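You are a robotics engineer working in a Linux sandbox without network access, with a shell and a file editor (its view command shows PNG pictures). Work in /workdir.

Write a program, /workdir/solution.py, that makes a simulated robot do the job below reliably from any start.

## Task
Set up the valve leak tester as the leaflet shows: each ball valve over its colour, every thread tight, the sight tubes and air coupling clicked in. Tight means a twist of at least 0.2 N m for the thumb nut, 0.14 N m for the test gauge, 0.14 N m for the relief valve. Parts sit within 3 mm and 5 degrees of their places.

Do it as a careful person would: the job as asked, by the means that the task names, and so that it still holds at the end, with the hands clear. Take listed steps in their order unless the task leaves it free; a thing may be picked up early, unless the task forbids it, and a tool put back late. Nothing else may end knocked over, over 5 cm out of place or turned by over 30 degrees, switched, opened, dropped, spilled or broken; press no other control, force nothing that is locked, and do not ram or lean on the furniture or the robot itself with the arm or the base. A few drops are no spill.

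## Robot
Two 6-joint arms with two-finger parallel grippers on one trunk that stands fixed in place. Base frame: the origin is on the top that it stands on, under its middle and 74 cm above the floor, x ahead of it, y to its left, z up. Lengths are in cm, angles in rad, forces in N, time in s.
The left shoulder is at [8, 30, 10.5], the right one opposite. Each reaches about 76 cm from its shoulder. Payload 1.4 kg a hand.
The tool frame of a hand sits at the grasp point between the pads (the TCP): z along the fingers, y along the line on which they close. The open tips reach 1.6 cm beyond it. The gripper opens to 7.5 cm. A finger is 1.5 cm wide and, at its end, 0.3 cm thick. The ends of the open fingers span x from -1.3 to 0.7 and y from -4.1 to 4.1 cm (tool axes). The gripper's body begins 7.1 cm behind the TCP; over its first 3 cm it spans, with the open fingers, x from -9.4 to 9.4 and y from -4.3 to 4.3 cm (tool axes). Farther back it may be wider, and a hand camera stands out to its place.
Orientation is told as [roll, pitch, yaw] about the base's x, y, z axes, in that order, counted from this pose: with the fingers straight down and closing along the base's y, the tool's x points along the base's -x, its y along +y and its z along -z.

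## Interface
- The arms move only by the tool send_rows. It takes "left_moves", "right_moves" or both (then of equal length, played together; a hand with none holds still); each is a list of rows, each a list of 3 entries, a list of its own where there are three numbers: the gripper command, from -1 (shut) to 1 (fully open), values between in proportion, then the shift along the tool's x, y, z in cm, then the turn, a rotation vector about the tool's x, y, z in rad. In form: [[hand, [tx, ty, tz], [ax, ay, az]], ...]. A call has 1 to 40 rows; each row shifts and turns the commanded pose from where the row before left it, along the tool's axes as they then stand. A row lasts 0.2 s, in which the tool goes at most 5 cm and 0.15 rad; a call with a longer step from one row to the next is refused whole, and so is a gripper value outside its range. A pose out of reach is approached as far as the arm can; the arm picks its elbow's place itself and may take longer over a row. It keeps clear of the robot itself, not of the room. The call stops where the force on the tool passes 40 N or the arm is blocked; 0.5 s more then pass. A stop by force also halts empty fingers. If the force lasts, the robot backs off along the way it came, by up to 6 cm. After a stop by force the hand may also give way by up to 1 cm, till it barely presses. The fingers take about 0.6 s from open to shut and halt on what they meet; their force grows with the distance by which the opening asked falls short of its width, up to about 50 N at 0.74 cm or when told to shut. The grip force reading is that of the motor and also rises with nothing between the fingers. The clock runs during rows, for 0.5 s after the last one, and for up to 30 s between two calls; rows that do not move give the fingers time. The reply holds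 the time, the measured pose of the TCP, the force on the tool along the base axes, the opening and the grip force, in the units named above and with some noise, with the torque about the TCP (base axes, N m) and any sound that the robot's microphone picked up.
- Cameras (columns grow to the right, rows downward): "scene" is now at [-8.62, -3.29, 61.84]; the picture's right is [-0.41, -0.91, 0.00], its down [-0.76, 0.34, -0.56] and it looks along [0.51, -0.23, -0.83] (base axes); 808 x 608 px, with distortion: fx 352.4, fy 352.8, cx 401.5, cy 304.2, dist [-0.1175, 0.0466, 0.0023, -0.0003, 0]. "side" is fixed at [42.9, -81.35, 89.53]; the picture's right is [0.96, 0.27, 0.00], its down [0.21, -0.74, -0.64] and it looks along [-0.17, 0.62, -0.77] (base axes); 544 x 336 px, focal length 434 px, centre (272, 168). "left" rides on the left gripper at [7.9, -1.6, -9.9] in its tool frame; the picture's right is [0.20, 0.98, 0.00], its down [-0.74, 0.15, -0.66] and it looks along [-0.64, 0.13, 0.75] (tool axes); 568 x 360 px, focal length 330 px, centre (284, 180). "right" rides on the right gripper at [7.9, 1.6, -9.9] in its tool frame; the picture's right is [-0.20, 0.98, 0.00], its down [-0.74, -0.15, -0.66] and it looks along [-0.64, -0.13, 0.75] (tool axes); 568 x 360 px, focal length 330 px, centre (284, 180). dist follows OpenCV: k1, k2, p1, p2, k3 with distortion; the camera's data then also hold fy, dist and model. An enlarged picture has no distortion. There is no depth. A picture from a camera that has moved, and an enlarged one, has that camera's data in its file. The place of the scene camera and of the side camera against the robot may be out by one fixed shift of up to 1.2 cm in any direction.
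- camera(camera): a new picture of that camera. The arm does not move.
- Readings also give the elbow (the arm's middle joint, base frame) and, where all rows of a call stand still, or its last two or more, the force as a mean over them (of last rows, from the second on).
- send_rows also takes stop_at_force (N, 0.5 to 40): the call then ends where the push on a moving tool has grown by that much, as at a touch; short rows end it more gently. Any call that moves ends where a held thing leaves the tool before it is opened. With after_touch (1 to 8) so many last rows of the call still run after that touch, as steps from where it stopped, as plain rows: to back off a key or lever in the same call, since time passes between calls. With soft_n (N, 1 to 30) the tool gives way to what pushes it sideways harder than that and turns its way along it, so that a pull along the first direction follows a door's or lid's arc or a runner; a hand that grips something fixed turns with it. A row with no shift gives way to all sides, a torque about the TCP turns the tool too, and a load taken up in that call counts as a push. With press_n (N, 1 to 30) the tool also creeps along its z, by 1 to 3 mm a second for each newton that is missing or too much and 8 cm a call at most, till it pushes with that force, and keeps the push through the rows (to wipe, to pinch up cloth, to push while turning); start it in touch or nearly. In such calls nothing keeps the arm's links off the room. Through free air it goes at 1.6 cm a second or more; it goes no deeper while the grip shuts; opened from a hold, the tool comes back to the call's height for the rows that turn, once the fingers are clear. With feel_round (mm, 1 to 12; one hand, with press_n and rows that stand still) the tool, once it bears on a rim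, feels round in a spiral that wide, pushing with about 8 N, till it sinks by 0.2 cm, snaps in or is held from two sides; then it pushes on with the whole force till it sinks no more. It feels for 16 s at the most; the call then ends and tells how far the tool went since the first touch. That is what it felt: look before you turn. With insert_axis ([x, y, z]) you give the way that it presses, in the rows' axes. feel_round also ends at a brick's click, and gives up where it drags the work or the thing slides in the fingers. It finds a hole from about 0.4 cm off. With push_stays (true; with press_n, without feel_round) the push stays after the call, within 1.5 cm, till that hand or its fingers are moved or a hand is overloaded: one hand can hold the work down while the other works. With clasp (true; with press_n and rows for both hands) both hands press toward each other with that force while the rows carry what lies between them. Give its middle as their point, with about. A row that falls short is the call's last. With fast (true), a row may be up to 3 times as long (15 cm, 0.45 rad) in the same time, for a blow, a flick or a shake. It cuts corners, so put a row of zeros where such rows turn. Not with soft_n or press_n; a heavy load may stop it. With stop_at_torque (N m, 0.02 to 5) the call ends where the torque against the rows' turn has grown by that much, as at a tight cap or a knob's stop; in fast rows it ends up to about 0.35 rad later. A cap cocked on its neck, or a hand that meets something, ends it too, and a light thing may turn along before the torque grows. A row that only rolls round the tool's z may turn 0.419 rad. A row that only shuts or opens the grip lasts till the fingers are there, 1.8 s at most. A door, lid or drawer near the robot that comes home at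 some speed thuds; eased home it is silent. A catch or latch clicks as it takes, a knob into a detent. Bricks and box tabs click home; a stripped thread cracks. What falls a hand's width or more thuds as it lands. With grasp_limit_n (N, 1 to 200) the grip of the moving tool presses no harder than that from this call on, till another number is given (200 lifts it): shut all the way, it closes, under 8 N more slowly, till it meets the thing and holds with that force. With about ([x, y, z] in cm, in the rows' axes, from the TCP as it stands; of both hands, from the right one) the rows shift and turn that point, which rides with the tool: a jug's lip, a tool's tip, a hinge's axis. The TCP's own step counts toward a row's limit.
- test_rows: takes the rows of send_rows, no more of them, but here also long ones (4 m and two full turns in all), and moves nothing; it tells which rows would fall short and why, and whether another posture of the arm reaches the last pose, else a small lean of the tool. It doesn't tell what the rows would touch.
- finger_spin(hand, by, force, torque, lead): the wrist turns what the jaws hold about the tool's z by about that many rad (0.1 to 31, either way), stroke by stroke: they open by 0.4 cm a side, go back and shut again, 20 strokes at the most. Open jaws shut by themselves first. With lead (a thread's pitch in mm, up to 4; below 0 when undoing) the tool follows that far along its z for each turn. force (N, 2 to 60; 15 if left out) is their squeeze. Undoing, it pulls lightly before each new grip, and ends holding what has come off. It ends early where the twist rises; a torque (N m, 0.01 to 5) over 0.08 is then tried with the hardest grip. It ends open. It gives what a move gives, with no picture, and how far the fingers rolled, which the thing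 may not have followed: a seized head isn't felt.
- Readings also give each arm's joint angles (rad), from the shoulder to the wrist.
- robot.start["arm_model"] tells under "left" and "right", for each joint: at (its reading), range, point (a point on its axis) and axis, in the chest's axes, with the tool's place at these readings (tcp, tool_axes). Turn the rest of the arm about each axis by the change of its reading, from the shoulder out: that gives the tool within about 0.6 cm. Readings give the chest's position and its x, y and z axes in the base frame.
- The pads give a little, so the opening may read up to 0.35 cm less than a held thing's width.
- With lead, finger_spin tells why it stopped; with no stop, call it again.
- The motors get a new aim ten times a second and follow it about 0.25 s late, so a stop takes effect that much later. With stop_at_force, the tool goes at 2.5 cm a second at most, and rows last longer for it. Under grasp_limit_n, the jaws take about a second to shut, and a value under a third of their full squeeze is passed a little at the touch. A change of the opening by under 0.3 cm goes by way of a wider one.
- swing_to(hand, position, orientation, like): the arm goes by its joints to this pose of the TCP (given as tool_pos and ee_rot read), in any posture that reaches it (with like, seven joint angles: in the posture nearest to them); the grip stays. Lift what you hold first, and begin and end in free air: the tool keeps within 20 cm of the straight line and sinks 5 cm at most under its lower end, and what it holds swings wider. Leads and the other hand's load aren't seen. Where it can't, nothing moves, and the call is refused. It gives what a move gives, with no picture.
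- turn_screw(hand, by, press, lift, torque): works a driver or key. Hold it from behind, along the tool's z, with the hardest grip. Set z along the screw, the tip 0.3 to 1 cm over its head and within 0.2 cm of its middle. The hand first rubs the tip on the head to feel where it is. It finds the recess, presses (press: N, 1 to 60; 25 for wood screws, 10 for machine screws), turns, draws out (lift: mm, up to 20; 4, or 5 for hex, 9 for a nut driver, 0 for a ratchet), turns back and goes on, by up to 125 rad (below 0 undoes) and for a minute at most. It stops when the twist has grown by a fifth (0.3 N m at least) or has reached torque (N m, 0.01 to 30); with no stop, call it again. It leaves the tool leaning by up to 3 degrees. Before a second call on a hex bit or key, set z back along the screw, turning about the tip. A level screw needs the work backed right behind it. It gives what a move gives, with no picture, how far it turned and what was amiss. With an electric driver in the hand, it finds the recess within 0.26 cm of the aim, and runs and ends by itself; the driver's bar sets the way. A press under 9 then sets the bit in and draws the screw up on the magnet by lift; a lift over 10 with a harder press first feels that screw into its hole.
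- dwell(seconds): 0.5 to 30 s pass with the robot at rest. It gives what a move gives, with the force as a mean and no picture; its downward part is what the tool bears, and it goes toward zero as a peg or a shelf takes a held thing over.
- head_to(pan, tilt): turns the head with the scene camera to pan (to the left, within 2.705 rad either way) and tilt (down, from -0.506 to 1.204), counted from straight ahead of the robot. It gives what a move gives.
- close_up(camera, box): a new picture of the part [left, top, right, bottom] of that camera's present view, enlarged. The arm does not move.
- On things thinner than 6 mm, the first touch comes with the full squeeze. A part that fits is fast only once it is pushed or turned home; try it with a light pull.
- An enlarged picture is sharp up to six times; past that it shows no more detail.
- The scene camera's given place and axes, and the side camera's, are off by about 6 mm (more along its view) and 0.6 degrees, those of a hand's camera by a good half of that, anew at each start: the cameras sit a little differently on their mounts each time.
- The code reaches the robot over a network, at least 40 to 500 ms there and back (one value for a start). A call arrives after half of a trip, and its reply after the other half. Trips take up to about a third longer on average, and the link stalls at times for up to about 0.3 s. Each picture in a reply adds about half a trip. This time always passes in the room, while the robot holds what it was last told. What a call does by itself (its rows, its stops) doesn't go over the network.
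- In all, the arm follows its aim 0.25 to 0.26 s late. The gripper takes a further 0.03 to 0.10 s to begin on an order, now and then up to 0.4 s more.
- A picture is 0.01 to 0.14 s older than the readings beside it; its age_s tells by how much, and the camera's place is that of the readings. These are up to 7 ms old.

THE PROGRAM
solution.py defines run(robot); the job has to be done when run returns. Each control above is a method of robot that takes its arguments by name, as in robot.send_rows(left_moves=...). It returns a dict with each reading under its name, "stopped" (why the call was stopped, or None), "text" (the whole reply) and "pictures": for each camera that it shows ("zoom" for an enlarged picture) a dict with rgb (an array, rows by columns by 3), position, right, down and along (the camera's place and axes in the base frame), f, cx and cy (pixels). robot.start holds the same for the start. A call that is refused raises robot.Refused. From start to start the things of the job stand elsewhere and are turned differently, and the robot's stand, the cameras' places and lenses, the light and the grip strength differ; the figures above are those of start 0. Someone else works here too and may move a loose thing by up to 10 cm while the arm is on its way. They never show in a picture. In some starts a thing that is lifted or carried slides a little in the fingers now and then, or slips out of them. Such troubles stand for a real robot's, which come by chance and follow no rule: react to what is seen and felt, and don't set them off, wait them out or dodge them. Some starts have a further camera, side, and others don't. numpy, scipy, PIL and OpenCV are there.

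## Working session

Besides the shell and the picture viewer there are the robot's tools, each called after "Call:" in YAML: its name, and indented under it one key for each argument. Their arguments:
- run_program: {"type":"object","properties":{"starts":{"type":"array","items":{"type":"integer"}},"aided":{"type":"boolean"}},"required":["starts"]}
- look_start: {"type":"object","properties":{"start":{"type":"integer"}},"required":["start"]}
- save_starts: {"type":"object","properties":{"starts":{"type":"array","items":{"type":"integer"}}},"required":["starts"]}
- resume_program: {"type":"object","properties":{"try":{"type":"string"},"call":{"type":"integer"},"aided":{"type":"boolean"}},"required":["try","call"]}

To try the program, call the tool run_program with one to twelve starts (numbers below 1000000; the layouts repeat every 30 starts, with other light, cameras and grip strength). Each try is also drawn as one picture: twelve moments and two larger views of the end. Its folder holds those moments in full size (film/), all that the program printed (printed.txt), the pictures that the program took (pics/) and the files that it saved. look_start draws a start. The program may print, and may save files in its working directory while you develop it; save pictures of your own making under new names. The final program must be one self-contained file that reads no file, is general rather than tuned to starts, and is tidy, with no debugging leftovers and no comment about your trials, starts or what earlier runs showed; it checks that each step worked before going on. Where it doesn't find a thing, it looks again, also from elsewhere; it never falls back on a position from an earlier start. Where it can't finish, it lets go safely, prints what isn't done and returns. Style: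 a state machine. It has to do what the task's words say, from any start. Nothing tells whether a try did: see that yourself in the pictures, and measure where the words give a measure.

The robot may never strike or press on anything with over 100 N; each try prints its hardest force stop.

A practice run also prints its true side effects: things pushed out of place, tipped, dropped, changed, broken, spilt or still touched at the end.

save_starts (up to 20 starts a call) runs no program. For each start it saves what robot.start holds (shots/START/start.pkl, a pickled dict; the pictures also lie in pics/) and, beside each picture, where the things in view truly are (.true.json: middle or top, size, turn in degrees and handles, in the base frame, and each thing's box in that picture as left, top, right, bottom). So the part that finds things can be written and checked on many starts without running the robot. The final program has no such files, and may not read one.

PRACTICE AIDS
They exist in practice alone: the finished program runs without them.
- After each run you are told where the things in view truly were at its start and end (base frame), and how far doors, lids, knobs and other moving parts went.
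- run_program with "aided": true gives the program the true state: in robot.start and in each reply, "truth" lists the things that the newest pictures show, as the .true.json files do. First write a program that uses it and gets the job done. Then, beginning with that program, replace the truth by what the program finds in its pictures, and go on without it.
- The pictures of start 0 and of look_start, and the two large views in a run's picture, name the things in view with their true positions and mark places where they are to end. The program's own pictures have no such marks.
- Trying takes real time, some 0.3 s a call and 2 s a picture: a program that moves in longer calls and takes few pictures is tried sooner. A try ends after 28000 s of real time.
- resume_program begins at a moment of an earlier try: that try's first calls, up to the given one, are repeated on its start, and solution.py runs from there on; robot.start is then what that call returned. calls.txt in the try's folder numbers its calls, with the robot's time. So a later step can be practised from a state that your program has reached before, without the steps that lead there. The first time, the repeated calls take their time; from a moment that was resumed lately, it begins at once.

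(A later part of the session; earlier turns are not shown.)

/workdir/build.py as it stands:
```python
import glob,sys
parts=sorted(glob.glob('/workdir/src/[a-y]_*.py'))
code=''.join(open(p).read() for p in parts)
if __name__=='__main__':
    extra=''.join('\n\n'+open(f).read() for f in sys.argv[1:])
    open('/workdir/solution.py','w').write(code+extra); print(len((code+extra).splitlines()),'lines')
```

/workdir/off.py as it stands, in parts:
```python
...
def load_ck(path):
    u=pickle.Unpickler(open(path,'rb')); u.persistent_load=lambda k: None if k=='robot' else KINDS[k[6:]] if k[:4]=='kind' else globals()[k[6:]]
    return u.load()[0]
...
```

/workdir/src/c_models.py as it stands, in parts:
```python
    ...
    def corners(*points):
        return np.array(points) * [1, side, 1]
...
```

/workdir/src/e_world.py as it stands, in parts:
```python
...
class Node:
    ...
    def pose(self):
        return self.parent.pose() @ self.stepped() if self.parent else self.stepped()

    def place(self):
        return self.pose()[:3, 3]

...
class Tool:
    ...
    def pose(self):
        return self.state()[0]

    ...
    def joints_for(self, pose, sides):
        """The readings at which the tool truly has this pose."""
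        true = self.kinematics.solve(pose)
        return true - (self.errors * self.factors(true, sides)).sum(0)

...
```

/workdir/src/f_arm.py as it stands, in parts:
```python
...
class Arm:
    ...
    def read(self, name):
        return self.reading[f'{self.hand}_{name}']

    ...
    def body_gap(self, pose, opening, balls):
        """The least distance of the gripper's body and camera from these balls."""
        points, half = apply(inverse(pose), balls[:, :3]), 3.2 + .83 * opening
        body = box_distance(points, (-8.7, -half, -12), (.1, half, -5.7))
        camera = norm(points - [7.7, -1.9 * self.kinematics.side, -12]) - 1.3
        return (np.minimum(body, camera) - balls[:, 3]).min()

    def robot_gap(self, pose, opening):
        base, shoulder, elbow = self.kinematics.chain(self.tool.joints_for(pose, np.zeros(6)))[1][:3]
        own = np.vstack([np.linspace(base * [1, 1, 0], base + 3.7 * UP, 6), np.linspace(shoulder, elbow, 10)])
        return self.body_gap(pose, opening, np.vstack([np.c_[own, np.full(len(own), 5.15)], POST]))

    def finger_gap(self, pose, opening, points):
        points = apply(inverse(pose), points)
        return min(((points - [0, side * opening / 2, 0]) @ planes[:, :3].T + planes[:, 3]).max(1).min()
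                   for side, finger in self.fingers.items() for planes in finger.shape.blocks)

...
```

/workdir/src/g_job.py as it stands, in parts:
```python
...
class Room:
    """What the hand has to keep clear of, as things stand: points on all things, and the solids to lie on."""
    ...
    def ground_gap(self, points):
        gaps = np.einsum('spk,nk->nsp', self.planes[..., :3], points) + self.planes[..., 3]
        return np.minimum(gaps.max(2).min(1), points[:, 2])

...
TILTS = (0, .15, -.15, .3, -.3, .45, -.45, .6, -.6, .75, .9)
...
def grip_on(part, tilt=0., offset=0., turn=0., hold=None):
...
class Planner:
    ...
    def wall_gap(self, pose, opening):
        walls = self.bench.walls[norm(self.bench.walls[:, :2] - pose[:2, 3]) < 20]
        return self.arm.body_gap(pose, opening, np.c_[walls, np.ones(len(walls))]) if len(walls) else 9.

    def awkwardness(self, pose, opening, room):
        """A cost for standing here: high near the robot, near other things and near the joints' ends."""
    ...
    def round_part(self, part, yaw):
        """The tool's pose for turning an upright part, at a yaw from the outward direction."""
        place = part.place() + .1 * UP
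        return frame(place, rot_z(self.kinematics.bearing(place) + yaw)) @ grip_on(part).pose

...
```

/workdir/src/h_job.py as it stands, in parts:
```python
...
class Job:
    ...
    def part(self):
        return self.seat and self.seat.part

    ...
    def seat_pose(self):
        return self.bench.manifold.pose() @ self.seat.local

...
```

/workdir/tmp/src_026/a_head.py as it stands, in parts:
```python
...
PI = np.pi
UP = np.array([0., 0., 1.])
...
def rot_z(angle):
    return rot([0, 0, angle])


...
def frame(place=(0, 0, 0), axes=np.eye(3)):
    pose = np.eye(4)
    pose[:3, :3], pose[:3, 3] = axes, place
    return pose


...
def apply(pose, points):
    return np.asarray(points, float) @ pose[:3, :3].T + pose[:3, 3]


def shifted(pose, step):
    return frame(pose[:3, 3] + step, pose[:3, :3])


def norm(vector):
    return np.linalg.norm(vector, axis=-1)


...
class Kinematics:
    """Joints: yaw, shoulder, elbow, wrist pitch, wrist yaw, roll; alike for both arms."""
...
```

Call:
run_program:
  starts: [36,52,51,56,49,39,33,45,40,37,44,43]
  aided: true

```text
start 36: the program ran to its end; ended at 1532 s after 775 calls; force stops 0; side effects: none; picture: runs/027_start36/film.png
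truly, at the start (base frame, cm): ball valve middle [10.1, -15.5, 2.3], turned -106.0 degrees; ball valve middle [7.0, -9.7, 2.3], turned -106.0 degrees; ball valve middle [15.9, -12.4, 2.3], turned -106.0 degrees; ball valve middle [5.7, -14.2, 2.3], turned -106.0 degrees; ball valve middle [11.5, -11.1, 2.3], turned -106.0 degrees; ball valve middle [14.6, -16.8, 2.3], turned -106.0 degrees; clamp plate middle [42.5, -3.4, 1.8], turned -31.0 degrees; thumb nut middle [17.6, 13.9, 0.8], turned -141.0 degrees; thumb nut middle [15.2, 4.9, 0.8], turned -156.0 degrees; sight tube middle [39.6, -31.0, 3.8], turned -169.0 degrees; sight tube middle [40.5, -35.5, 3.8], turned -169.0 degrees; sight tube middle [41.3, -40.0, 3.8], turned -169.0 degrees; sight tube middle [44.1, -30.1, 3.8], turned -169.0 degrees; sight tube middle [45.0, -34.6, 3.8], turned -169.0 degrees; sight tube middle [45.8, -39.1, 3.8], turned -169.0 degrees; test gauge middle [61.4, -24.3, 2.6], turned -39.0 degrees
truly, at the end (base frame, cm): ball valve middle [33.3, -18.1, 2.8], turned -129.0 degrees; ball valve middle [35.9, -20.7, 2.8], turned -118.0 degrees; ball valve middle [28.2, -13.1, 2.8], turned -130.0 degrees; ball valve middle [30.7, -15.6, 2.8], turned -119.0 degrees; ball valve middle [23.1, -8.0, 2.8], turned -128.0 degrees; ball valve middle [25.7, -10.5, 2.8], turned -100.0 degrees; clamp plate middle [29.5, -14.3, 3.7], turned -45.0 degrees; thumb nut middle [39.2, -24.1, 5.0], turned -29.0 degrees; thumb nut middle [19.7, -4.6, 5.1], turned -27.0 degrees; sight tube middle [23.2, -8.0, 6.5], turned -114.0 degrees; sight tube middle [28.3, -13.1, 6.5], turned 25.0 degrees; sight tube middle [33.4, -18.2, 6.5], turned -159.0 degrees; sight tube middle [25.7, -10.5, 6.5], turned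 -162.0 degrees; sight tube middle [30.8, -15.6, 6.5], turned -162.0 degrees; sight tube middle [35.9, -20.7, 6.4], turned -149.0 degrees; test gauge middle [28.5, -4.3, 3.8], turned 4.0 degrees
Setback: the nut does not go in.
Setback: the nut does not go in.
FORCED DROP air coupling
Setback: the arm was stopped on its way.
FORCED DROP sight tube 3
Setback: the arm was stopped on its way.
Setback: a place is out of reach.
The leak tester is set up.

start 52: the program ran to its end; ended at 1742 s after 750 calls; force stops 0; side effects: none; picture: runs/027_start52/film.png
truly, at the start (base frame, cm): ball valve middle [18.5, 61.1, 2.3], turned -178.0 degrees; ball valve middle [22.9, 65.9, 2.3], turned -178.0 degrees; ball valve middle [23.3, 56.7, 2.3], turned -178.0 degrees; ball valve middle [18.3, 65.7, 2.3], turned -178.0 degrees; ball valve middle [23.1, 61.3, 2.3], turned -178.0 degrees; ball valve middle [18.7, 56.5, 2.3], turned -178.0 degrees; clamp plate middle [42.0, 37.3, 1.8], turned -103.0 degrees; thumb nut middle [43.7, 57.7, 0.8], turned 142.0 degrees; thumb nut middle [30.7, 58.6, 0.8], turned 172.0 degrees; sight tube middle [17.0, 13.8, 3.8], turned 157.0 degrees; sight tube middle [15.2, 9.5, 3.8], turned 157.0 degrees; sight tube middle [13.4, 5.3, 3.8], turned 157.0 degrees; sight tube middle [21.3, 12.0, 3.8], turned 157.0 degrees; sight tube middle [19.5, 7.7, 3.8], turned 157.0 degrees; sight tube middle [17.7, 3.5, 3.8], turned 157.0 degrees; test gauge middle [38.4, 10.4, 2.6], turned -59.0 degrees
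truly, at the end (base frame, cm): ball valve middle [25.7, 28.6, 2.8], turned 101.0 degrees; ball valve middle [25.7, 25.0, 2.8], turned 115.0 degrees; ball valve middle [25.7, 35.8, 2.8], turned 142.0 degrees; ball valve middle [25.7, 32.2, 2.8], turned 118.0 degrees; ball valve middle [25.7, 43.0, 2.8], turned 155.0 degrees; ball valve middle [25.7, 39.4, 2.8], turned 154.0 degrees; clamp plate middle [25.8, 34.0, 3.7], turned -90.0 degrees; thumb nut middle [25.7, 20.2, 5.0], turned -21.0 degrees; thumb nut middle [25.7, 47.8, 5.1], turned -93.0 degrees; sight tube middle [25.8, 43.0, 6.5], turned -127.0 degrees; sight tube middle [25.8, 35.8, 6.5], turned 156.0 degrees; sight tube middle [25.8, 28.6, 6.5], turned 163.0 degrees; sight tube middle [25.8, 39.4, 6.5], turned 128.0 degrees; sight tube middle [25.8, 32.2, 6.5], turned 171.0 degrees; sight tube middle [25.8, 25.0, 6.4], turned 179.0 degrees; test gauge middle [32.1, 41.8, 3.8], turned -5.0 degrees
FORCED DROP clamp plate
Setback: the arm was stopped on its way.
FORCED DROP sight tube 2
Setback: the arm was stopped on its way.
Setback: the tube does not go in.
The leak tester is set up.

start 51: the program ran to its end; ended at 955 s after 407 calls; force stops 0; side effects: none; picture: runs/027_start51/film.png
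truly, at the start (base frame, cm): ball valve middle [11.1, 66.3, 2.3], turned 155.0 degrees; ball valve middle [17.2, 68.5, 2.3], turned 155.0 degrees; ball valve middle [13.3, 60.2, 2.3], turned 155.0 degrees; ball valve middle [13.1, 70.5, 2.3], turned 155.0 degrees; ball valve middle [15.2, 64.3, 2.3], turned 155.0 degrees; ball valve middle [9.1, 62.2, 2.3], turned 155.0 degrees; clamp plate middle [39.0, 38.8, 1.8], turned -82.0 degrees; thumb nut middle [23.4, 70.8, 0.8], turned -174.0 degrees; thumb nut middle [42.0, 57.8, 0.8], turned 149.0 degrees; sight tube middle [12.5, 17.2, 3.8], turned -149.0 degrees; sight tube middle [14.8, 13.3, 3.8], turned -149.0 degrees; sight tube middle [17.2, 9.3, 3.8], turned -149.0 degrees; sight tube middle [16.4, 19.6, 3.8], turned -149.0 degrees; sight tube middle [18.8, 15.6, 3.8], turned -149.0 degrees; sight tube middle [21.2, 11.7, 3.8], turned -149.0 degrees; test gauge middle [34.7, 9.2, 2.6], turned -82.0 degrees
truly, at the end (base frame, cm): ball valve middle [20.7, 33.6, 2.8], turned 106.0 degrees; ball valve middle [20.7, 30.0, 2.8], turned 162.0 degrees; ball valve middle [20.7, 40.8, 2.8], turned 124.0 degrees; ball valve middle [20.7, 37.2, 2.8], turned 40.0 degrees; ball valve middle [20.7, 48.0, 2.8], turned 139.0 degrees; ball valve middle [20.7, 44.4, 2.8], turned 114.0 degrees; clamp plate middle [20.7, 39.0, 3.7], turned -90.0 degrees; thumb nut middle [20.7, 52.8, 5.1], turned 83.0 degrees; thumb nut middle [20.7, 25.2, 5.1], turned -28.0 degrees; sight tube middle [12.5, 17.2, 3.8], turned -149.0 degrees; sight tube middle [14.8, 13.3, 3.8], turned -149.0 degrees; sight tube middle [17.2, 9.3, 3.8], turned -149.0 degrees; sight tube middle [16.4, 19.6, 3.8], turned -149.0 degrees; sight tube middle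 [18.8, 15.6, 3.8], turned -149.0 degrees; sight tube middle [21.2, 11.7, 3.8], turned -149.0 degrees; test gauge middle [34.7, 9.2, 2.6], turned -82.0 degrees
FORCED DROP thumb nut 2
Setback: the arm was stopped on its way.
Setback: the arm was stopped on its way.
Setback: the nut is not seen on its seat.
Setback: the nut is not seen on its seat.
Setback: the nut is not seen on its seat.
Setback: the nut is not seen on its seat.
Setback: the nut is not seen on its seat.
Setback: the nut is not seen on its seat.
Setback: the nut is not seen on its seat.
Setback: the nut is not seen on its seat.
Setback: the nut is not seen on its seat.
Setback: the nut is not seen on its seat.
Setback: the nut is not seen on its seat.
Setback: the nut is not seen on its seat.
Not done: run down thumb nut 2
Not done: tighten thumb nut 2
Not done: tighten thumb nut 1
Not done: place gauge
Not done: run down gauge
Not done: tighten gauge
Not done: place relief valve
Not done: run down relief valve
Not done: tighten relief valve
Not done: place air coupling
Not done: place sight tube 1
Not done: place sight tube 2
Not done: place sight tube 3
Not done: place sight tube 4
Not done: place sight tube 5
Not done: place sight tube 6
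Not done: park 
Not done: inspect

start 56: the program ran to its end; ended at 1875 s after 910 calls; force stops 0; side effects: none; picture: runs/027_start56/film.png
truly, at the start (base frame, cm): ball valve middle [19.6, 69.8, 2.3], turned 156.0 degrees; ball valve middle [25.7, 72.0, 2.3], turned 156.0 degrees; ball valve middle [21.8, 63.7, 2.3], turned 156.0 degrees; ball valve middle [21.5, 73.9, 2.3], turned 156.0 degrees; ball valve middle [23.8, 67.8, 2.3], turned 156.0 degrees; ball valve middle [17.7, 65.6, 2.3], turned 156.0 degrees; clamp plate middle [40.2, 41.2, 1.8], turned -98.0 degrees; thumb nut middle [35.5, 66.1, 0.8], turned -167.0 degrees; thumb nut middle [37.3, 60.7, 0.8], turned 173.0 degrees; sight tube middle [17.2, 19.8, 3.8], turned 168.0 degrees; sight tube middle [16.2, 15.3, 3.8], turned 168.0 degrees; sight tube middle [15.3, 10.8, 3.8], turned 168.0 degrees; sight tube middle [21.7, 18.8, 3.8], turned 168.0 degrees; sight tube middle [20.7, 14.3, 3.8], turned 168.0 degrees; sight tube middle [19.7, 9.8, 3.8], turned 168.0 degrees; test gauge middle [29.9, 8.9, 2.6], turned -83.0 degrees
truly, at the end (base frame, cm): ball valve middle [20.7, 33.6, 2.8], turned 127.0 degrees; ball valve middle [20.7, 30.0, 2.8], turned 28.0 degrees; ball valve middle [20.7, 40.8, 2.8], turned 158.0 degrees; ball valve middle [20.7, 37.2, 2.8], turned -119.0 degrees; ball valve middle [20.7, 48.0, 2.8], turned 145.0 degrees; ball valve middle [20.7, 44.4, 2.8], turned 137.0 degrees; clamp plate middle [20.8, 39.0, 3.7], turned -90.0 degrees; thumb nut middle [20.7, 25.2, 5.0], turned 146.0 degrees; thumb nut middle [20.7, 52.8, 5.1], turned -101.0 degrees; sight tube middle [20.8, 48.0, 6.5], turned -112.0 degrees; sight tube middle [20.8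, 40.8, 6.5], turned -125.0 degrees; sight tube middle [20.8, 33.6, 6.5], turned -170.0 degrees; sight tube middle [20.8, 44.4, 6.5], turned 163.0 degrees; sight tube middle [20.8, 37.2, 6.5], turned -65.0 degrees; sight tube middle [20.8, 30.0, 6.4], turned 178.0 degrees; test gauge middle [27.1, 46.8, 3.8], turned 0.0 degrees
FORCED DROP air coupling
Setback: the arm was stopped on its way.
FORCED DROP sight tube 3
Setback: the arm was stopped on its way.
The leak tester is set up.

start 49: the program ran to its end; ended at 637 s after 343 calls; force stops 0; side effects: none; picture: runs/027_start49/film.png
truly, at the start (base frame, cm): ball valve middle [4.8, 52.3, 2.3], turned 166.0 degrees; ball valve middle [10.4, 55.6, 2.3], turned 166.0 degrees; ball valve middle [8.1, 46.7, 2.3], turned 166.0 degrees; ball valve middle [5.9, 56.8, 2.3], turned 166.0 degrees; ball valve middle [9.2, 51.2, 2.3], turned 166.0 degrees; ball valve middle [3.6, 47.8, 2.3], turned 166.0 degrees; clamp plate middle [34.5, 37.0, 1.8], turned -88.0 degrees; thumb nut middle [28.1, 61.2, 0.8], turned 165.0 degrees; thumb nut middle [34.8, 56.1, 0.8], turned 150.0 degrees; sight tube middle [11.0, 8.9, 3.8], turned -165.0 degrees; sight tube middle [12.2, 4.5, 3.8], turned -165.0 degrees; sight tube middle [13.4, 0.0, 3.8], turned -165.0 degrees; sight tube middle [15.4, 10.1, 3.8], turned -165.0 degrees; sight tube middle [16.6, 5.7, 3.8], turned -165.0 degrees; sight tube middle [17.8, 1.2, 3.8], turned -165.0 degrees; test gauge middle [28.0, 9.5, 2.6], turned -121.0 degrees
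truly, at the end (base frame, cm): ball valve middle [15.7, 28.6, 2.8], turned 47.0 degrees; ball valve middle [15.7, 25.0, 2.8], turned 88.0 degrees; ball valve middle [15.7, 35.8, 2.8], turned 153.0 degrees; ball valve middle [15.7, 32.2, 2.8], turned 125.0 degrees; ball valve middle [15.7, 43.0, 2.8], turned 173.0 degrees; ball valve middle [15.7, 39.4, 2.8], turned 142.0 degrees; clamp plate middle [15.7, 34.0, 3.7], turned -90.0 degrees; thumb nut middle [15.7, 47.8, 5.1], turned -142.0 degrees; thumb nut middle [15.7, 20.2, 5.8], turned 77.0 degrees; sight tube middle [11.0, 8.9, 3.8], turned -165.0 degrees; sight tube middle [12.2, 4.5, 3.8], turned -165.0 degrees; sight tube middle [13.4, 0.0, 3.8], turned -165.0 degrees; sight tube middle [15.4, 10.1, 3.8], turned -165.0 degrees; sight tube middle [16.6, 5.7, 3.8], turned -165.0 degrees; sight tube middle [17.8, 1.2, 3.8], turned -165.0 degrees; test gauge middle [28.0, 9.5, 2.6], turned -121.0 degrees
Setback: there is no room to turn the nut.
Setback: there is no room to turn the nut.
Setback: there is no room to turn the nut.
Setback: there is no room to turn the nut.
Setback: there is no room to turn the nut.
Setback: there is no room to turn the nut.
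Setback: there is no room to turn the nut.
Setback: there is no room to turn the nut.
Setback: there is no room to turn the nut.
Setback: there is no room to turn the nut.
Setback: there is no room to turn the nut.
Setback: there is no room to turn the nut.
Not done: run down thumb nut 2
Not done: tighten thumb nut 2
Not done: tighten thumb nut 1
Not done: place gauge
Not done: run down gauge
Not done: tighten gauge
Not done: place relief valve
Not done: run down relief valve
Not done: tighten relief valve
Not done: place air coupling
Not done: place sight tube 1
Not done: place sight tube 2
Not done: place sight tube 3
Not done: place sight tube 4
Not done: place sight tube 5
Not done: place sight tube 6
Not done: park 
Not done: inspect

start 39: the program ran to its end; ended at 1725 s after 885 calls; force stops 0; side effects: none; picture: runs/027_start39/film.png
truly, at the start (base frame, cm): ball valve middle [23.7, 60.1, 2.3], turned -174.0 degrees; ball valve middle [27.8, 65.1, 2.3], turned -174.0 degrees; ball valve middle [28.7, 56.0, 2.3], turned -174.0 degrees; ball valve middle [23.2, 64.7, 2.3], turned -174.0 degrees; ball valve middle [28.3, 60.5, 2.3], turned -174.0 degrees; ball valve middle [24.1, 55.5, 2.3], turned -174.0 degrees; clamp plate middle [43.1, 31.4, 1.8], turned -80.0 degrees; thumb nut middle [45.8, 53.5, 0.8], turned 151.0 degrees; thumb nut middle [38.2, 58.9, 0.8], turned 164.0 degrees; sight tube middle [15.1, 9.6, 3.8], turned -167.0 degrees; sight tube middle [16.1, 5.1, 3.8], turned -167.0 degrees; sight tube middle [17.1, 0.6, 3.8], turned -167.0 degrees; sight tube middle [19.6, 10.6, 3.8], turned -167.0 degrees; sight tube middle [20.6, 6.1, 3.8], turned -167.0 degrees; sight tube middle [21.6, 1.6, 3.8], turned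 -167.0 degrees; test gauge middle [44.3, 5.6, 2.6], turned -90.0 degrees
truly, at the end (base frame, cm): ball valve middle [25.7, 43.0, 2.8], turned 169.0 degrees; ball valve middle [25.7, 25.0, 2.8], turned -166.0 degrees; ball valve middle [25.7, 35.8, 2.8], turned 153.0 degrees; ball valve middle [25.7, 32.2, 2.8], turned 114.0 degrees; ball valve middle [25.7, 28.6, 2.8], turned 134.0 degrees; ball valve middle [25.7, 39.4, 2.8], turned 155.0 degrees; clamp plate middle [25.8, 34.0, 3.7], turned -90.0 degrees; thumb nut middle [25.7, 20.2, 5.0], turned -6.0 degrees; thumb nut middle [25.7, 47.8, 5.0], turned 116.0 degrees; sight tube middle [25.8, 39.4, 6.4], turned -136.0 degrees; sight tube middle [25.8, 32.2, 6.4], turned -137.0 degrees; sight tube middle [25.8, 25.0, 6.4], turned -177.0 degrees; sight tube middle [25.8, 43.0, 6.4], turned -70.0 degrees; sight tube middle [25.8, 35.8, 6.4], turned -146.0 degrees; sight tube middle [25.8, 28.6, 6.4], turned -147.0 degrees; test gauge middle [32.1, 41.8, 3.8], turned 40.0 degrees
FORCED DROP ball valve 6
Setback: the arm was stopped on its way.
Setback: something is in the way.
Setback: the nut does not go in.
Setback: the nut does not go in.
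Setback: the nut does not go in.
Setback: something is in the way.
FORCED DROP sight tube 6
Setback: the arm was stopped on its way.
The leak tester is set up.

start 33: the program ran to its end; ended at 1934 s after 993 calls; force stops 0; side effects: none; picture: runs/027_start33/film.png
truly, at the start (base frame, cm): ball valve middle [7.8, 58.0, 2.3], turned -164.0 degrees; ball valve middle [10.9, 63.7, 2.3], turned -164.0 degrees; ball valve middle [13.5, 54.8, 2.3], turned -164.0 degrees; ball valve middle [6.5, 62.4, 2.3], turned -164.0 degrees; ball valve middle [12.2, 59.3, 2.3], turned -164.0 degrees; ball valve middle [9.1, 53.5, 2.3], turned -164.0 degrees; clamp plate middle [32.8, 31.4, 1.8], turned -101.0 degrees; thumb nut middle [31.3, 64.9, 0.8], turned 141.0 degrees; sight tube middle [13.0, 8.1, 3.8], turned 156.0 degrees; sight tube middle [11.1, 3.9, 3.8], turned 156.0 degrees; sight tube middle [9.3, -0.3, 3.8], turned 156.0 degrees; sight tube middle [17.2, 6.2, 3.8], turned 156.0 degrees; sight tube middle [15.4, 2.0, 3.8], turned 156.0 degrees; sight tube middle [13.5, -2.2, 3.8], turned 156.0 degrees; test gauge middle [32.5, 7.1, 2.6], turned -83.0 degrees; relief valve middle [31.9, 12.0, 2.7], turned -83.0 degrees
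truly, at the end (base frame, cm): ball valve middle [15.7, 28.6, 2.8], turned 143.0 degrees; ball valve middle [15.7, 25.0, 2.8], turned 120.0 degrees; ball valve middle [15.7, 35.8, 2.8], turned -176.0 degrees; ball valve middle [15.7, 32.2, 2.8], turned 149.0 degrees; clamp plate middle [15.8, 34.0, 3.7], turned -90.0 degrees; thumb nut middle [15.7, 20.2, 5.0], turned -101.0 degrees; sight tube middle [15.8, 43.0, 6.4], turned -61.0 degrees; sight tube middle [15.8, 35.8, 6.4], turned -68.0 degrees; sight tube middle [15.8, 28.6, 6.4], turned 141.0 degrees; sight tube middle [15.8, 39.4, 6.4], turned -58.0 degrees; sight tube middle [15.8, 32.2, 6.4], turned -172.0 degrees; sight tube middle [15.8, 25.0, 6.4], turned -167.0 degrees; test gauge middle [22.1, 41.8, 3.8], turned 23.0 degrees; relief valve middle [22.1, 33.0, 3.9], turned -39.0 degrees; air coupling middle [22.1, 25.6, 3.6], turned -82.0 degrees; holder finger middle [30.3, -31.1, 4.0], turned 0.0 degrees
FORCED DROP air coupling
Setback: the arm was stopped on its way.
Setback: something is in the way.
Setback: the arm was stopped on its way.
FORCED DROP sight tube 6
Setback: the arm was stopped on its way.
The leak tester is set up.

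start 45: the program ran to its end; ended at 2295 s after 1164 calls; force stops 0; side effects: none; picture: runs/027_start45/film.png
truly, at the start (base frame, cm): ball valve middle [10.7, 64.4, 2.3], turned 174.0 degrees; ball valve middle [15.7, 68.5, 2.3], turned 174.0 degrees; ball valve middle [14.8, 59.4, 2.3], turned 174.0 degrees; ball valve middle [11.1, 69.0, 2.3], turned 174.0 degrees; ball valve middle [15.3, 63.9, 2.3], turned 174.0 degrees; ball valve middle [10.3, 59.8, 2.3], turned 174.0 degrees; clamp plate middle [32.2, 35.9, 1.8], turned -80.0 degrees; thumb nut middle [30.6, 61.4, 0.8], turned 165.0 degrees; thumb nut middle [25.2, 55.3, 0.8], turned -173.0 degrees; sight tube middle [15.5, 10.1, 3.8], turned 158.0 degrees; sight tube middle [13.8, 5.8, 3.8], turned 158.0 degrees; sight tube middle [12.1, 1.6, 3.8], turned 158.0 degrees; sight tube middle [19.8, 8.4, 3.8], turned 158.0 degrees; sight tube middle [18.0, 4.1, 3.8], turned 158.0 degrees; sight tube middle [16.3, -0.1, 3.8], turned 158.0 degrees; test gauge middle [31.3, 11.7, 2.6], turned -75.0 degrees
truly, at the end (base frame, cm): ball valve middle [15.7, 28.6, 2.8], turned 55.0 degrees; ball valve middle [15.7, 25.0, 2.8], turned -169.0 degrees; ball valve middle [15.7, 35.8, 2.8], turned 171.0 degrees; ball valve middle [15.7, 32.2, 2.8], turned 35.0 degrees; ball valve middle [15.7, 43.0, 2.8], turned 163.0 degrees; ball valve middle [15.7, 39.4, 2.8], turned 157.0 degrees; clamp plate middle [15.7, 34.0, 3.7], turned -90.0 degrees; thumb nut middle [15.7, 20.2, 5.0], turned -7.0 degrees; thumb nut middle [15.7, 47.8, 5.1], turned 40.0 degrees; sight tube middle [15.8, 43.0, 6.5], turned -105.0 degrees; sight tube middle [15.7, 35.8, 6.5], turned -65.0 degrees;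 sight tube middle [15.7, 28.6, 6.5], turned 139.0 degrees; sight tube middle [15.7, 39.4, 6.5], turned 124.0 degrees; sight tube middle [15.7, 32.2, 6.5], turned 176.0 degrees; sight tube middle [15.7, 25.0, 6.4], turned 154.0 degrees; test gauge middle [22.1, 41.8, 3.8], turned -3.0 degrees
FORCED DROP air coupling
Setback: the arm was stopped on its way.
Setback: it is not clear how the coupling lies.
Setback: the coupling has not clicked in.
FORCED DROP sight tube 2
Setback: the arm was stopped on its way.
The leak tester is set up.

start 40: the program ran to its end; ended at 1067 s after 577 calls; force stops 0; side effects: none; picture: runs/027_start40/film.png
truly, at the start (base frame, cm): ball valve middle [13.2, 60.6, 2.3], turned 173.0 degrees; ball valve middle [18.3, 64.6, 2.3], turned 173.0 degrees; ball valve middle [17.2, 55.5, 2.3], turned 173.0 degrees; ball valve middle [13.7, 65.2, 2.3], turned 173.0 degrees; ball valve middle [17.8, 60.1, 2.3], turned 173.0 degrees; ball valve middle [12.7, 56.0, 2.3], turned 173.0 degrees; clamp plate middle [33.8, 34.2, 1.8], turned -83.0 degrees; thumb nut middle [26.7, 63.6, 0.8], turned 158.0 degrees; thumb nut middle [33.5, 54.0, 0.8], turned 177.0 degrees; sight tube middle [15.6, 10.0, 3.8], turned 170.0 degrees; sight tube middle [14.8, 5.5, 3.8], turned 170.0 degrees; sight tube middle [14.1, 1.0, 3.8], turned 170.0 degrees; sight tube middle [20.1, 9.3, 3.8], turned 170.0 degrees; sight tube middle [19.4, 4.7, 3.8], turned 170.0 degrees; sight tube middle [18.6, 0.2, 3.8], turned 170.0 degrees; test gauge middle [37.2, 7.3, 2.6], turned -85.0 degrees
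truly, at the end (base frame, cm): ball valve middle [15.7, 28.6, 2.8], turned 68.0 degrees; ball valve middle [-1.8, 48.3, 1.7], turned 130.0 degrees; ball valve middle [15.7, 35.8, 2.8], turned -74.0 degrees; ball valve middle [15.7, 32.2, 2.8], turned 129.0 degrees; ball valve middle [15.7, 43.0, 2.8], turned 169.0 degrees; ball valve middle [15.7, 39.4, 2.8], turned 170.0 degrees; clamp plate middle [33.8, 34.2, 1.8], turned -83.0 degrees; thumb nut middle [26.7, 63.6, 0.8], turned 158.0 degrees; thumb nut middle [33.5, 54.0, 0.8], turned 177.0 degrees; sight tube middle [15.6, 10.0, 3.8], turned 170.0 degrees; sight tube middle [14.8, 5.5, 3.8], turned 170.0 degrees; sight tube middle [14.1, 1.0, 3.8], turned 170.0 degrees; sight tube middle [20.1, 9.3, 3.8], turned 170.0 degrees; sight tube middle [19.4, 4.7, 3.8], turned 170.0 degrees; sight tube middle [18.6, 0.2, 3.8], turned 170.0 degrees; test gauge middle [37.2, 7.3, 2.6], turned -85.0 degrees
FORCED DROP ball valve 3
Setback: the arm was stopped on its way.
Setback: the valve does not go in.
Setback: the valve does not go in.
Setback: the valve does not go in.
Setback: the valve does not go in.
Setback: the valve does not go in.
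Setback: the valve does not go in.
Not done: place ball valve 6
Not done: place clamp plate
Not done: place thumb nut 1
Not done: run down thumb nut 1
Not done: place thumb nut 2
Not done: run down thumb nut 2
Not done: tighten thumb nut 2
Not done: tighten thumb nut 1
Not done: place gauge
Not done: run down gauge
Not done: tighten gauge
Not done: place relief valve
Not done: run down relief valve
Not done: tighten relief valve
Not done: place air coupling
Not done: place sight tube 1
Not done: place sight tube 2
Not done: place sight tube 3
Not done: place sight tube 4
Not done: place sight tube 5
Not done: place sight tube 6
Not done: park 
Not done: inspect

start 37: the program ran to its end; ended at 307 s after 172 calls; force stops 0; side effects: none; picture: runs/027_start37/film.png
truly, at the start (base frame, cm): ball valve middle [7.0, -11.4, 2.3], turned -174.0 degrees; ball valve middle [11.1, -6.4, 2.3], turned -174.0 degrees; ball valve middle [12.1, -15.5, 2.3], turned -174.0 degrees; ball valve middle [6.6, -6.9, 2.3], turned -174.0 degrees; ball valve middle [11.6, -10.9, 2.3], turned -174.0 degrees; ball valve middle [7.5, -16.0, 2.3], turned -174.0 degrees; clamp plate middle [44.3, -2.5, 1.8], turned -53.0 degrees; thumb nut middle [25.3, 14.6, 0.8], turned -161.0 degrees; thumb nut middle [11.6, 7.8, 0.8], turned -156.0 degrees; sight tube middle [34.8, -42.3, 3.8], turned -111.0 degrees; sight tube middle [39.1, -43.9, 3.8], turned -111.0 degrees; sight tube middle [43.4, -45.5, 3.8], turned -111.0 degrees; sight tube middle [36.4, -38.0, 3.8], turned -111.0 degrees; sight tube middle [40.8, -39.6, 3.8], turned -111.0 degrees; sight tube middle [45.1, -41.2, 3.8], turned -111.0 degrees; test gauge middle [48.2, -31.7, 2.6], turned -61.0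 degrees
truly, at the end (base frame, cm): ball valve middle [33.3, -18.2, 2.8], turned 176.0 degrees; ball valve middle [25.6, -10.5, 2.8], turned 119.0 degrees; ball valve middle [28.2, -13.1, 2.8], turned 168.0 degrees; ball valve middle [30.7, -15.6, 2.8], turned -138.0 degrees; ball valve middle [23.1, -8.0, 2.8], turned 166.0 degrees; ball valve middle [35.8, -20.7, 2.8], turned 124.0 degrees; clamp plate middle [44.3, -2.5, 1.8], turned -53.0 degrees; thumb nut middle [25.3, 14.6, 0.8], turned -161.0 degrees; thumb nut middle [11.6, 7.8, 0.8], turned -156.0 degrees; sight tube middle [34.8, -42.3, 3.8], turned -111.0 degrees; sight tube middle [39.1, -43.9, 3.8], turned -111.0 degrees; sight tube middle [43.4, -45.5, 3.8], turned -111.0 degrees; sight tube middle [36.4, -38.0, 3.8], turned -111.0 degrees; sight tube middle [40.8, -39.6, 3.8], turned -111.0 degrees; sight tube middle [45.1, -41.2, 3.8], turned -111.0 degrees; test gauge middle [48.2, -31.7, 2.6], turned -61.0 degrees
FORCED DROP ball valve 2
Setback: the arm was stopped on its way.
Setback: the plate is out of reach.
Setback: the plate is out of reach.
Setback: the plate is out of reach.
Setback: the plate is out of reach.
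Setback: the plate is out of reach.
Setback: the plate is out of reach.
Setback: the plate is out of reach.
Setback: the plate is out of reach.
Setback: the plate is out of reach.
Setback: the plate is out of reach.
Setback: the plate is out of reach.
Setback: the plate is out of reach.
Not done: place clamp plate
Not done: place thumb nut 1
Not done: run down thumb nut 1
Not done: place thumb nut 2
Not done: run down thumb nut 2
Not done: tighten thumb nut 2
Not done: tighten thumb nut 1
Not done: place gauge
Not done: run down gauge
Not done: tighten gauge
Not done: place relief valve
Not done: run down relief valve
Not done: tighten relief valve
Not done: place air coupling
Not done: place sight tube 1
Not done: place sight tube 2
Not done: place sight tube 3
Not done: place sight tube 4
Not done: place sight tube 5
Not done: place sight tube 6
Not done: park 
Not done: inspect

start 44: the program ran to its end; ended at 1827 s after 768 calls; force stops 0; side effects: none; picture: runs/027_start44/film.png
truly, at the start (base frame, cm): ball valve middle [12.4, 54.1, 2.3], turned 160.0 degrees; ball valve middle [18.3, 56.9, 2.3], turned 160.0 degrees; ball valve middle [15.1, 48.2, 2.3], turned 160.0 degrees; ball valve middle [14.0, 58.5, 2.3], turned 160.0 degrees; ball valve middle [16.7, 52.6, 2.3], turned 160.0 degrees; ball valve middle [10.8, 49.8, 2.3], turned 160.0 degrees; clamp plate middle [44.3, 34.3, 1.8], turned -94.0 degrees; thumb nut middle [22.9, 67.1, 0.8], turned 162.0 degrees; thumb nut middle [28.6, 61.1, 0.8], turned 163.0 degrees; sight tube middle [19.6, 13.5, 3.8], turned 154.0 degrees; sight tube middle [17.6, 9.4, 3.8], turned 154.0 degrees; sight tube middle [15.7, 5.2, 3.8], turned 154.0 degrees; sight tube middle [23.8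, 11.5, 3.8], turned 154.0 degrees; sight tube middle [21.8, 7.4, 3.8], turned 154.0 degrees; sight tube middle [19.8, 3.2, 3.8], turned 154.0 degrees; test gauge middle [39.4, 7.3, 2.6], turned -98.0 degrees
truly, at the end (base frame, cm): ball valve middle [25.7, 28.6, 2.8], turned 80.0 degrees; ball valve middle [25.7, 25.0, 2.8], turned 80.0 degrees; ball valve middle [25.7, 35.8, 2.8], turned 114.0 degrees; ball valve middle [25.7, 32.2, 2.8], turned 92.0 degrees; ball valve middle [25.7, 43.0, 2.8], turned 128.0 degrees; ball valve middle [25.7, 39.4, 2.8], turned 109.0 degrees; clamp plate middle [25.7, 34.0, 3.7], turned -90.0 degrees; thumb nut middle [25.7, 20.2, 5.0], turned 2.0 degrees; thumb nut middle [25.7, 47.8, 5.1], turned 39.0 degrees; sight tube middle [25.8, 43.0, 6.5], turned -123.0 degrees; sight tube middle [25.7, 35.8, 6.5], turned 152.0 degrees; sight tube middle [1.7, 62.7, 3.2], turned 9.0 degrees; sight tube middle [25.7, 39.4, 6.5], turned 155.0 degrees; sight tube middle [25.7, 32.2, 6.5], turned 151.0 degrees; sight tube middle [19.8, 3.3, 3.8], turned 154.0 degrees; test gauge middle [32.1, 41.8, 3.8], turned -20.0 degrees
FORCED DROP thumb nut 2
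Setback: the arm was stopped on its way.
FORCED DROP sight tube 5
Setback: the arm was stopped on its way.
Setback: the arm was stopped on its way.
Setback: a place is out of reach.
Setback: a place is out of reach.
Setback: a place is out of reach.
Setback: a place is out of reach.
Setback: a place is out of reach.
Not done: place sight tube 5
Not done: place sight tube 6
Not done: park 
Not done: inspect

start 43: the program ran to its end; ended at 1700 s after 852 calls; force stops 0; side effects: none; picture: runs/027_start43/film.png
truly, at the start (base frame, cm): ball valve middle [10.6, 55.9, 2.3], turned 165.0 degrees; ball valve middle [16.3, 59.1, 2.3], turned 165.0 degrees; ball valve middle [13.9, 50.3, 2.3], turned 165.0 degrees; ball valve middle [11.9, 60.4, 2.3], turned 165.0 degrees; ball valve middle [15.1, 54.7, 2.3], turned 165.0 degrees; ball valve middle [9.4, 51.5, 2.3], turned 165.0 degrees; clamp plate middle [41.7, 31.8, 1.8], turned -96.0 degrees; thumb nut middle [42.8, 59.8, 0.8], turned -150.0 degrees; thumb nut middle [33.8, 54.0, 0.8], turned -170.0 degrees; sight tube middle [14.9, 16.3, 3.8], turned 153.0 degrees; sight tube middle [12.8, 12.2, 3.8], turned 153.0 degrees; sight tube middle [10.6, 8.1, 3.8], turned 153.0 degrees; sight tube middle [19.0, 14.2, 3.8], turned 153.0 degrees; sight tube middle [16.8, 10.1, 3.8], turned 153.0 degrees; sight tube middle [14.7, 6.0, 3.8], turned 153.0 degrees; test gauge middle [29.9, 6.1, 2.6], turned -78.0 degrees
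truly, at the end (base frame, cm): ball valve middle [25.7, 28.6, 2.8], turned 81.0 degrees; ball valve middle [25.7, 25.0, 2.8], turned 90.0 degrees; ball valve middle [25.7, 35.8, 2.8], turned 111.0 degrees; ball valve middle [25.7, 32.2, 2.8], turned 91.0 degrees; ball valve middle [25.7, 43.0, 2.8], turned 123.0 degrees; ball valve middle [25.7, 39.4, 2.8], turned 109.0 degrees; clamp plate middle [25.7, 34.0, 3.7], turned -90.0 degrees; thumb nut middle [25.7, 20.2, 5.0], turned 73.0 degrees; thumb nut middle [25.7, 47.8, 5.1], turned 26.0 degrees; sight tube middle [40.8, 19.5, 1.2], turned 108.0 degrees; sight tube middle [12.7, 12.2, 3.8], turned 153.0 degrees; sight tube middle [10.6, 8.1, 3.8], turned 153.0 degrees; sight tube middle [18.9, 14.2, 3.8], turned 153.0 degrees; sight tube middle [16.8, 10.1, 3.8], turned 153.0 degrees; sight tube middle [14.7, 6.0, 3.8], turned 153.0 degrees; test gauge middle [32.1, 41.8, 3.8], turned -8.0 degrees
Setback: the nut is not to be seen.
FORCED DROP clamp plate
Setback: the arm was stopped on its way.
Setback: the tube has not clicked in.
Setback: the tube has not clicked in.
Setback: the tube has not clicked in.
Setback: the tube has not clicked in.
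Setback: the tube has not clicked in.
Setback: the tube has not clicked in.
Setback: the tube has not clicked in.
Setback: the tube has not clicked in.
Setback: the tube has not clicked in.
Not done: place sight tube 1
Not done: place sight tube 2
Not done: place sight tube 3
Not done: place sight tube 4
Not done: place sight tube 5
Not done: place sight tube 6
Not done: park 
Not done: inspect
```

```bash
cd /workdir && cat > tmp/f.sh <<'EOF'
f () { sed -n "/^\[$2 /,/^\[$3 /p" runs/${RUN:-027}_start$1/log.txt | sed -e "s/np.float64//g; s/send_rows//; s/ t [0-9.]* F/ F/; s/grasp_limit_n/lim/; s/  */ /g; s/\[ /[/g; s/^\[\([0-9]*\) [0-9]*\]/\1/" | grep -v "TRUTH\|checkpoint\|^[0-9]* $" | cut -c1-${4:-250}; }
s () { grep "SETBACK\|FORCED\|WAY" runs/${RUN:-027}_start$1/log.txt | sed -e "s/np.float64//g" | cut -c1-${2:-200}; }
EOF
. tmp/f.sh; s 49 | head -3; s 37 | head -4; ls runs/027_start49/*.pkl runs/027_start37/*.pkl | xargs -n1 basename | tr '\n' ' '
```

```text
[284 543] SETBACK Setback('there is no room to turn the nut') ['run_down:2043', 'stroke:1593']
[289 550] SETBACK Setback('there is no room to turn the nut') ['run_down:2043', 'stroke:1593']
[294 557] SETBACK Setback('there is no room to turn the nut') ['run_down:2043', 'stroke:1593']
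[40 70] FORCED DROP ball valve 2 16 16
[41 76] SETBACK Setback('the arm was stopped on its way') ['carry:1986', 'travel:1642', 'go:1126']
[54 99] WAY lean 32.292 at [ 26.8 -11.2   3.8] grip 0.000 1.300 tool tilt 32.287 cost 0 rest False 4s
[152 265] SETBACK Setback('the plate is out of reach') ['place:1950', '_best_way:2362', 'best_way:1575']
ck_152_place.pkl ck_152_recover.pkl ck_155_recover.pkl ck_158_recover.pkl ck_159_recover.pkl ck_160_recover.pkl ck_161_recover.pkl ck_162_recover.pkl ck_163_recover.pkl ck_164_recover.pkl ck_165_recover.pkl ck_166_recover.pkl ck_167_give_up.pkl ck_41_recover.pkl ck_156_place.pkl ck_184_place.pkl ck_284_recover.pkl ck_289_recover.pkl ck_294_recover.pkl ck_299_recover.pkl ck_304_recover.pkl ck_309_recover.pkl ck_314_recover.pkl ck_319_recover.pkl ck_324_recover.pkl ck_328_recover.pkl ck_333_recover.pkl ck_338_give_up.pkl fail_002_plate.pkl fail_003_plate.pkl fail_004_plate.pkl fail_005_plate.pkl fail_013_manif.pkl fail_027_manif.pkl 
```

```bash
cd /workdir && cat > t24.py <<'EOF'
exec(open('off.py').read())
def parts(P,pose,opening,room):
    arm=P.arm; q=arm.tool.joints_for(pose,np.zeros(6)); m=np.minimum(q-Kinematics.LOW,Kinematics.HIGH-q)
    f,b=(room.ground_gap(apply(pose,c)).min() for c in arm.corners(opening)); pts=room.points[norm(room.points[:,:2]-pose[:2,3])<18]
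    return f'cost {P.awkwardness(pose,opening,room):.1f} margin {m.min():.2f} j{m.argmin()} robot {arm.robot_gap(pose,opening):.1f} fg {f:.1f} bg {b:.1f} wall {P.wall_gap(pose,opening):.1f} fin {arm.finger_gap(pose,opening,pts):.1f} body {arm.body_gap(pose,opening,np.c_[pts,np.zeros(len(pts))]):.1f}'
if __name__=='__main__':
    job=load_ck('/workdir/runs/027_start49/ck_284_recover.pkl'); P=job.planner; part=job.part; room=Room(job.bench,part); print(job.arm.tool.errors, part.place())
    for yaw in np.linspace(1.9,-1.9,39)[:26]: print(round(yaw,1),parts(P,P.round_part(part,yaw),grip_on(part).opening,room))
    job=load_ck('/workdir/runs/027_start37/ck_152_place.pkl'); P=job.planner; part=job.bench.plate; room=Room(job.bench,part); print(job.arm.tool.errors, part.pose(), job.seat_pose())
    if part.pose()[:3,0]@job.seat_pose()[:3,0]<0: part.local=part.local@frame(axes=rot_z(PI))
    for tilt,turn in product(TILTS,(0,PI)):
        g=grip_on(part,tilt,0,turn); print(tilt,round(turn),parts(P,part.pose()@g.pose,g.opening,room),'|',parts(P,shifted(part.pose()@g.pose,3.6*UP),g.opening,room)[:26],'|',parts(P,job.seat_pose()@g.pose,g.opening,room)[:26])
EOF
python3 t24.py
```

```text
[[-0.001  0.002  0.006  0.067  0.027  0.011]
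 [ 0.     0.001  0.002  0.021  0.001  0.   ]
 [-0.002 -0.001 -0.    -0.    -0.001  0.   ]
 [-0.001 -0.    -0.     0.002  0.004 -0.003]] [14.038 20.329  5.01 ]
1.9 cost 48.7 margin 0.30 j3 robot -1.0 fg 1.3 bg 8.7 wall 9.0 fin 1.3 body 7.3
1.8 cost 41.0 margin 0.31 j3 robot -0.7 fg 1.3 bg 8.7 wall 9.0 fin 1.3 body 7.3
1.7 cost 35.7 margin 0.32 j3 robot -0.5 fg 1.3 bg 8.7 wall 9.0 fin 1.3 body 7.3
1.6 cost 32.9 margin 0.33 j3 robot -0.4 fg 1.3 bg 8.7 wall 9.0 fin 1.3 body 7.3
1.5 cost 32.2 margin 0.34 j3 robot -0.3 fg 1.3 bg 8.7 wall 9.0 fin 1.3 body 7.3
1.4 cost 30.8 margin 0.35 j3 robot -0.3 fg 1.3 bg 8.7 wall 9.0 fin 1.3 body 7.3
1.3 cost 26.4 margin 0.36 j3 robot -0.1 fg 1.3 bg 8.7 wall 9.0 fin 1.3 body 7.2
1.2 cost 19.9 margin 0.37 j3 robot 0.3 fg 1.3 bg 8.8 wall 9.0 fin 1.3 body 7.0
1.1 cost 12.8 margin 0.38 j3 robot 0.7 fg 1.3 bg 8.8 wall 9.0 fin 1.3 body 6.8
1.0 cost 6.4 margin 0.38 j3 robot 1.2 fg 1.3 bg 8.8 wall 9.0 fin 1.3 body 6.7
0.9 cost 1.9 margin 0.39 j3 robot 1.8 fg 1.3 bg 8.8 wall 9.0 fin 1.3 body 6.6
0.8 cost 0.0 margin 0.39 j3 robot 2.4 fg 1.3 bg 8.8 wall 9.0 fin 1.3 body 6.6
0.7 cost 0.0 margin 0.40 j3 robot 3.1 fg 1.3 bg 8.8 wall 9.0 fin 1.3 body 6.6
0.6 cost 0.0 margin 0.40 j3 robot 3.7 fg 1.3 bg 8.8 wall 9.0 fin 1.3 body 6.5
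0.5 cost 0.0 margin 0.40 j3 robot 3.0 fg 1.3 bg 8.7 wall 9.0 fin 1.3 body 6.4
0.4 cost 0.1 margin 0.41 j3 robot 2.3 fg 1.3 bg 8.7 wall 9.0 fin 1.3 body 6.3
0.3 cost 3.1 margin 0.41 j3 robot 1.6 fg 1.3 bg 8.7 wall 9.0 fin 1.3 body 6.2
0.2 cost 9.1 margin 0.41 j3 robot 1.0 fg 1.3 bg 8.7 wall 9.0 fin 1.3 body 6.2
0.1 cost 17.0 margin 0.41 j3 robot 0.4 fg 1.3 bg 8.7 wall 9.0 fin 1.3 body 6.2
0.0 cost 25.0 margin 0.41 j3 robot 0.0 fg 1.3 bg 8.7 wall 9.0 fin 1.3 body 6.2
-0.1 cost 31.4 margin 0.41 j3 robot -0.3 fg 1.3 bg 8.7 wall 9.0 fin 1.3 body 6.2
-0.2 cost 34.6 margin 0.41 j3 robot -0.4 fg 1.3 bg 8.7 wall 9.0 fin 1.3 body 6.2
-0.3 cost 33.9 margin 0.41 j3 robot -0.4 fg 1.3 bg 8.7 wall 9.0 fin 1.3 body 6.2
-0.4 cost 29.4 margin 0.41 j3 robot -0.2 fg 1.3 bg 8.7 wall 9.0 fin 1.3 body 6.2
-0.5 cost 22.1 margin 0.40 j3 robot 0.1 fg 1.3 bg 8.7 wall 9.0 fin 1.3 body 6.2
-0.6 cost 14.0 margin 0.40 j3 robot 0.6 fg 1.3 bg 8.7 wall 9.0 fin 1.3 body 6.2
[[ 0.002  0.002 -0.023 -0.029 -0.008  0.   ]
 [ 0.     0.001 -0.001  0.012  0.008  0.   ]
 [-0.002 -0.     0.    -0.    -0.002 -0.001]
 [-0.    -0.001 -0.     0.001  0.002 -0.002]] [[-0.602 -0.798 -0.001 45.661]
 [ 0.798 -0.602 -0.    -2.421]
 [-0.    -0.001  1.     1.202]
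 [ 0.     0.     0.     1.   ]] [[  0.707   0.707   0.001  30.786]
 [ -0.707   0.707  -0.001 -14.324]
 [ -0.001  -0.      1.      3.085]
 [  0.      0.      0.      1.   ]]
0 0 cost 0.7 margin 0.13 j3 robot 15.3 fg 1.3 bg 6.1 wall 3.4 fin 6.3 body 6.2 | cost inf margin -0.06 j3 r | cost 2.4 margin 0.48 j3 ro
0 3 cost 0.5 margin 0.15 j3 robot 15.7 fg 1.4 bg 6.1 wall 2.4 fin 5.8 body 6.5 | cost inf margin -0.03 j3 r | cost 2.4 margin 0.41 j5 ro
0.15 0 cost 0.6 margin 0.14 j3 robot 15.6 fg 1.3 bg 6.1 wall 3.2 fin 6.6 body 6.6 | cost inf margin -0.05 j3 r | cost 3.5 margin 0.50 j3 ro
0.15 3 cost 0.7 margin 0.13 j3 robot 15.4 fg 1.3 bg 6.1 wall 3.2 fin 5.7 body 6.5 | cost inf margin -0.05 j3 r | cost 2.0 margin 0.32 j5 ro
-0.15 0 cost 1.1 margin 0.09 j3 robot 14.5 fg 1.4 bg 4.8 wall 3.5 fin 6.0 body 4.9 | cost inf margin -0.10 j3 r | cost 2.0 margin 0.43 j3 ro
-0.15 3 cost 0.6 margin 0.14 j3 robot 15.5 fg 1.4 bg 4.8 wall 1.6 fin 6.0 body 6.1 | cost inf margin -0.03 j3 r | cost 0.5 margin 0.51 j5 ro
0.3 0 cost 0.7 margin 0.13 j3 robot 15.4 fg 1.3 bg 5.9 wall 3.1 fin 6.6 body 6.5 | cost inf margin -0.05 j3 r | cost 1.8 margin 0.52 j3 ro
0.3 3 cost 1.1 margin 0.09 j3 robot 14.7 fg 1.3 bg 5.9 wall 3.5 fin 5.5 body 6.2 | cost inf margin -0.10 j3 r | cost 2.3 margin 0.22 j5 ro
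-0.3 0 cost inf margin 0.04 j3 robot 13.5 fg 1.4 bg 3.3 wall 3.5 fin 5.7 body 3.6 | cost inf margin -0.17 j3 r | cost 2.3 margin 0.37 j3 ro
-0.3 3 cost 0.7 margin 0.13 j3 robot 14.8 fg 1.4 bg 4.0 wall 1.6 fin 6.0 body 5.1 | cost inf margin -0.04 j3 r | cost 0.0 margin 0.53 j3 ro
0.45 0 cost 0.9 margin 0.11 j3 robot 14.8 fg 1.3 bg 5.5 wall 2.8 fin 6.7 body 6.2 | cost inf margin -0.08 j3 r | cost 0.0 margin 0.52 j3 ro
0.45 3 cost inf margin 0.03 j3 robot 13.6 fg 1.3 bg 5.5 wall 3.6 fin 5.3 body 5.9 | cost inf margin -0.18 j3 r | cost 4.4 margin 0.11 j5 ro
-0.45 0 cost inf margin -0.03 j3 robot 12.3 fg 1.4 bg 1.8 wall 3.6 fin 5.6 body 2.5 | cost inf margin -0.28 j3 r | cost 2.3 margin 0.31 j3 ro
-0.45 3 cost 1.6 margin 0.09 j3 robot 14.0 fg 1.4 bg 4.0 wall 1.2 fin 6.2 body 4.4 | cost inf margin -0.07 j3 r | cost 0.0 margin 0.54 j3 ro
0.6 0 cost 1.4 margin 0.06 j3 robot 13.8 fg 1.3 bg 5.0 wall 2.5 fin 6.7 body 5.8 | cost inf margin -0.12 j3 r | cost 0.0 margin 0.49 j5 ro
0.6 3 cost inf margin -0.05 j3 robot 12.3 fg 1.3 bg 5.0 wall 3.6 fin 5.0 body 5.4 | cost inf margin -0.33 j3 r | cost inf margin -0.02 j5 r
-0.6 0 cost inf margin -0.16 j3 robot 10.5 fg 1.4 bg 1.3 wall 3.6 fin 5.5 body 1.6 | cost inf margin -0.32 j3 r | cost 2.7 margin 0.23 j3 ro
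-0.6 3 cost inf margin 0.03 j3 robot 13.0 fg 1.4 bg 2.9 wall 1.2 fin 6.3 body 4.0 | cost inf margin -0.13 j3 r | cost 1.7 margin 0.53 j3 ro
0.75 0 cost inf margin -0.01 j3 robot 12.6 fg 1.3 bg 4.3 wall 2.4 fin 6.2 body 5.3 | cost inf margin -0.21 j3 r | cost 1.1 margin 0.37 j5 ro
0.75 3 cost inf margin -0.18 j3 robot 10.6 fg 1.3 bg 4.4 wall 3.6 fin 4.4 body 4.7 | cost inf margin -0.39 j3 r | cost inf margin -0.15 j5 r
0.9 0 cost inf margin -0.13 j3 robot 11.1 fg 1.3 bg 2.9 wall 2.0 fin 5.7 body 4.8 | cost inf margin -0.39 j3 r | cost 7.9 margin 0.23 j5 ro
0.9 3 cost inf margin -0.40 j3 robot 8.9 fg 1.3 bg 2.9 wall 3.6 fin 4.0 body 3.9 | cost inf margin -0.47 j3 r | cost inf margin -0.30 j5 r
```

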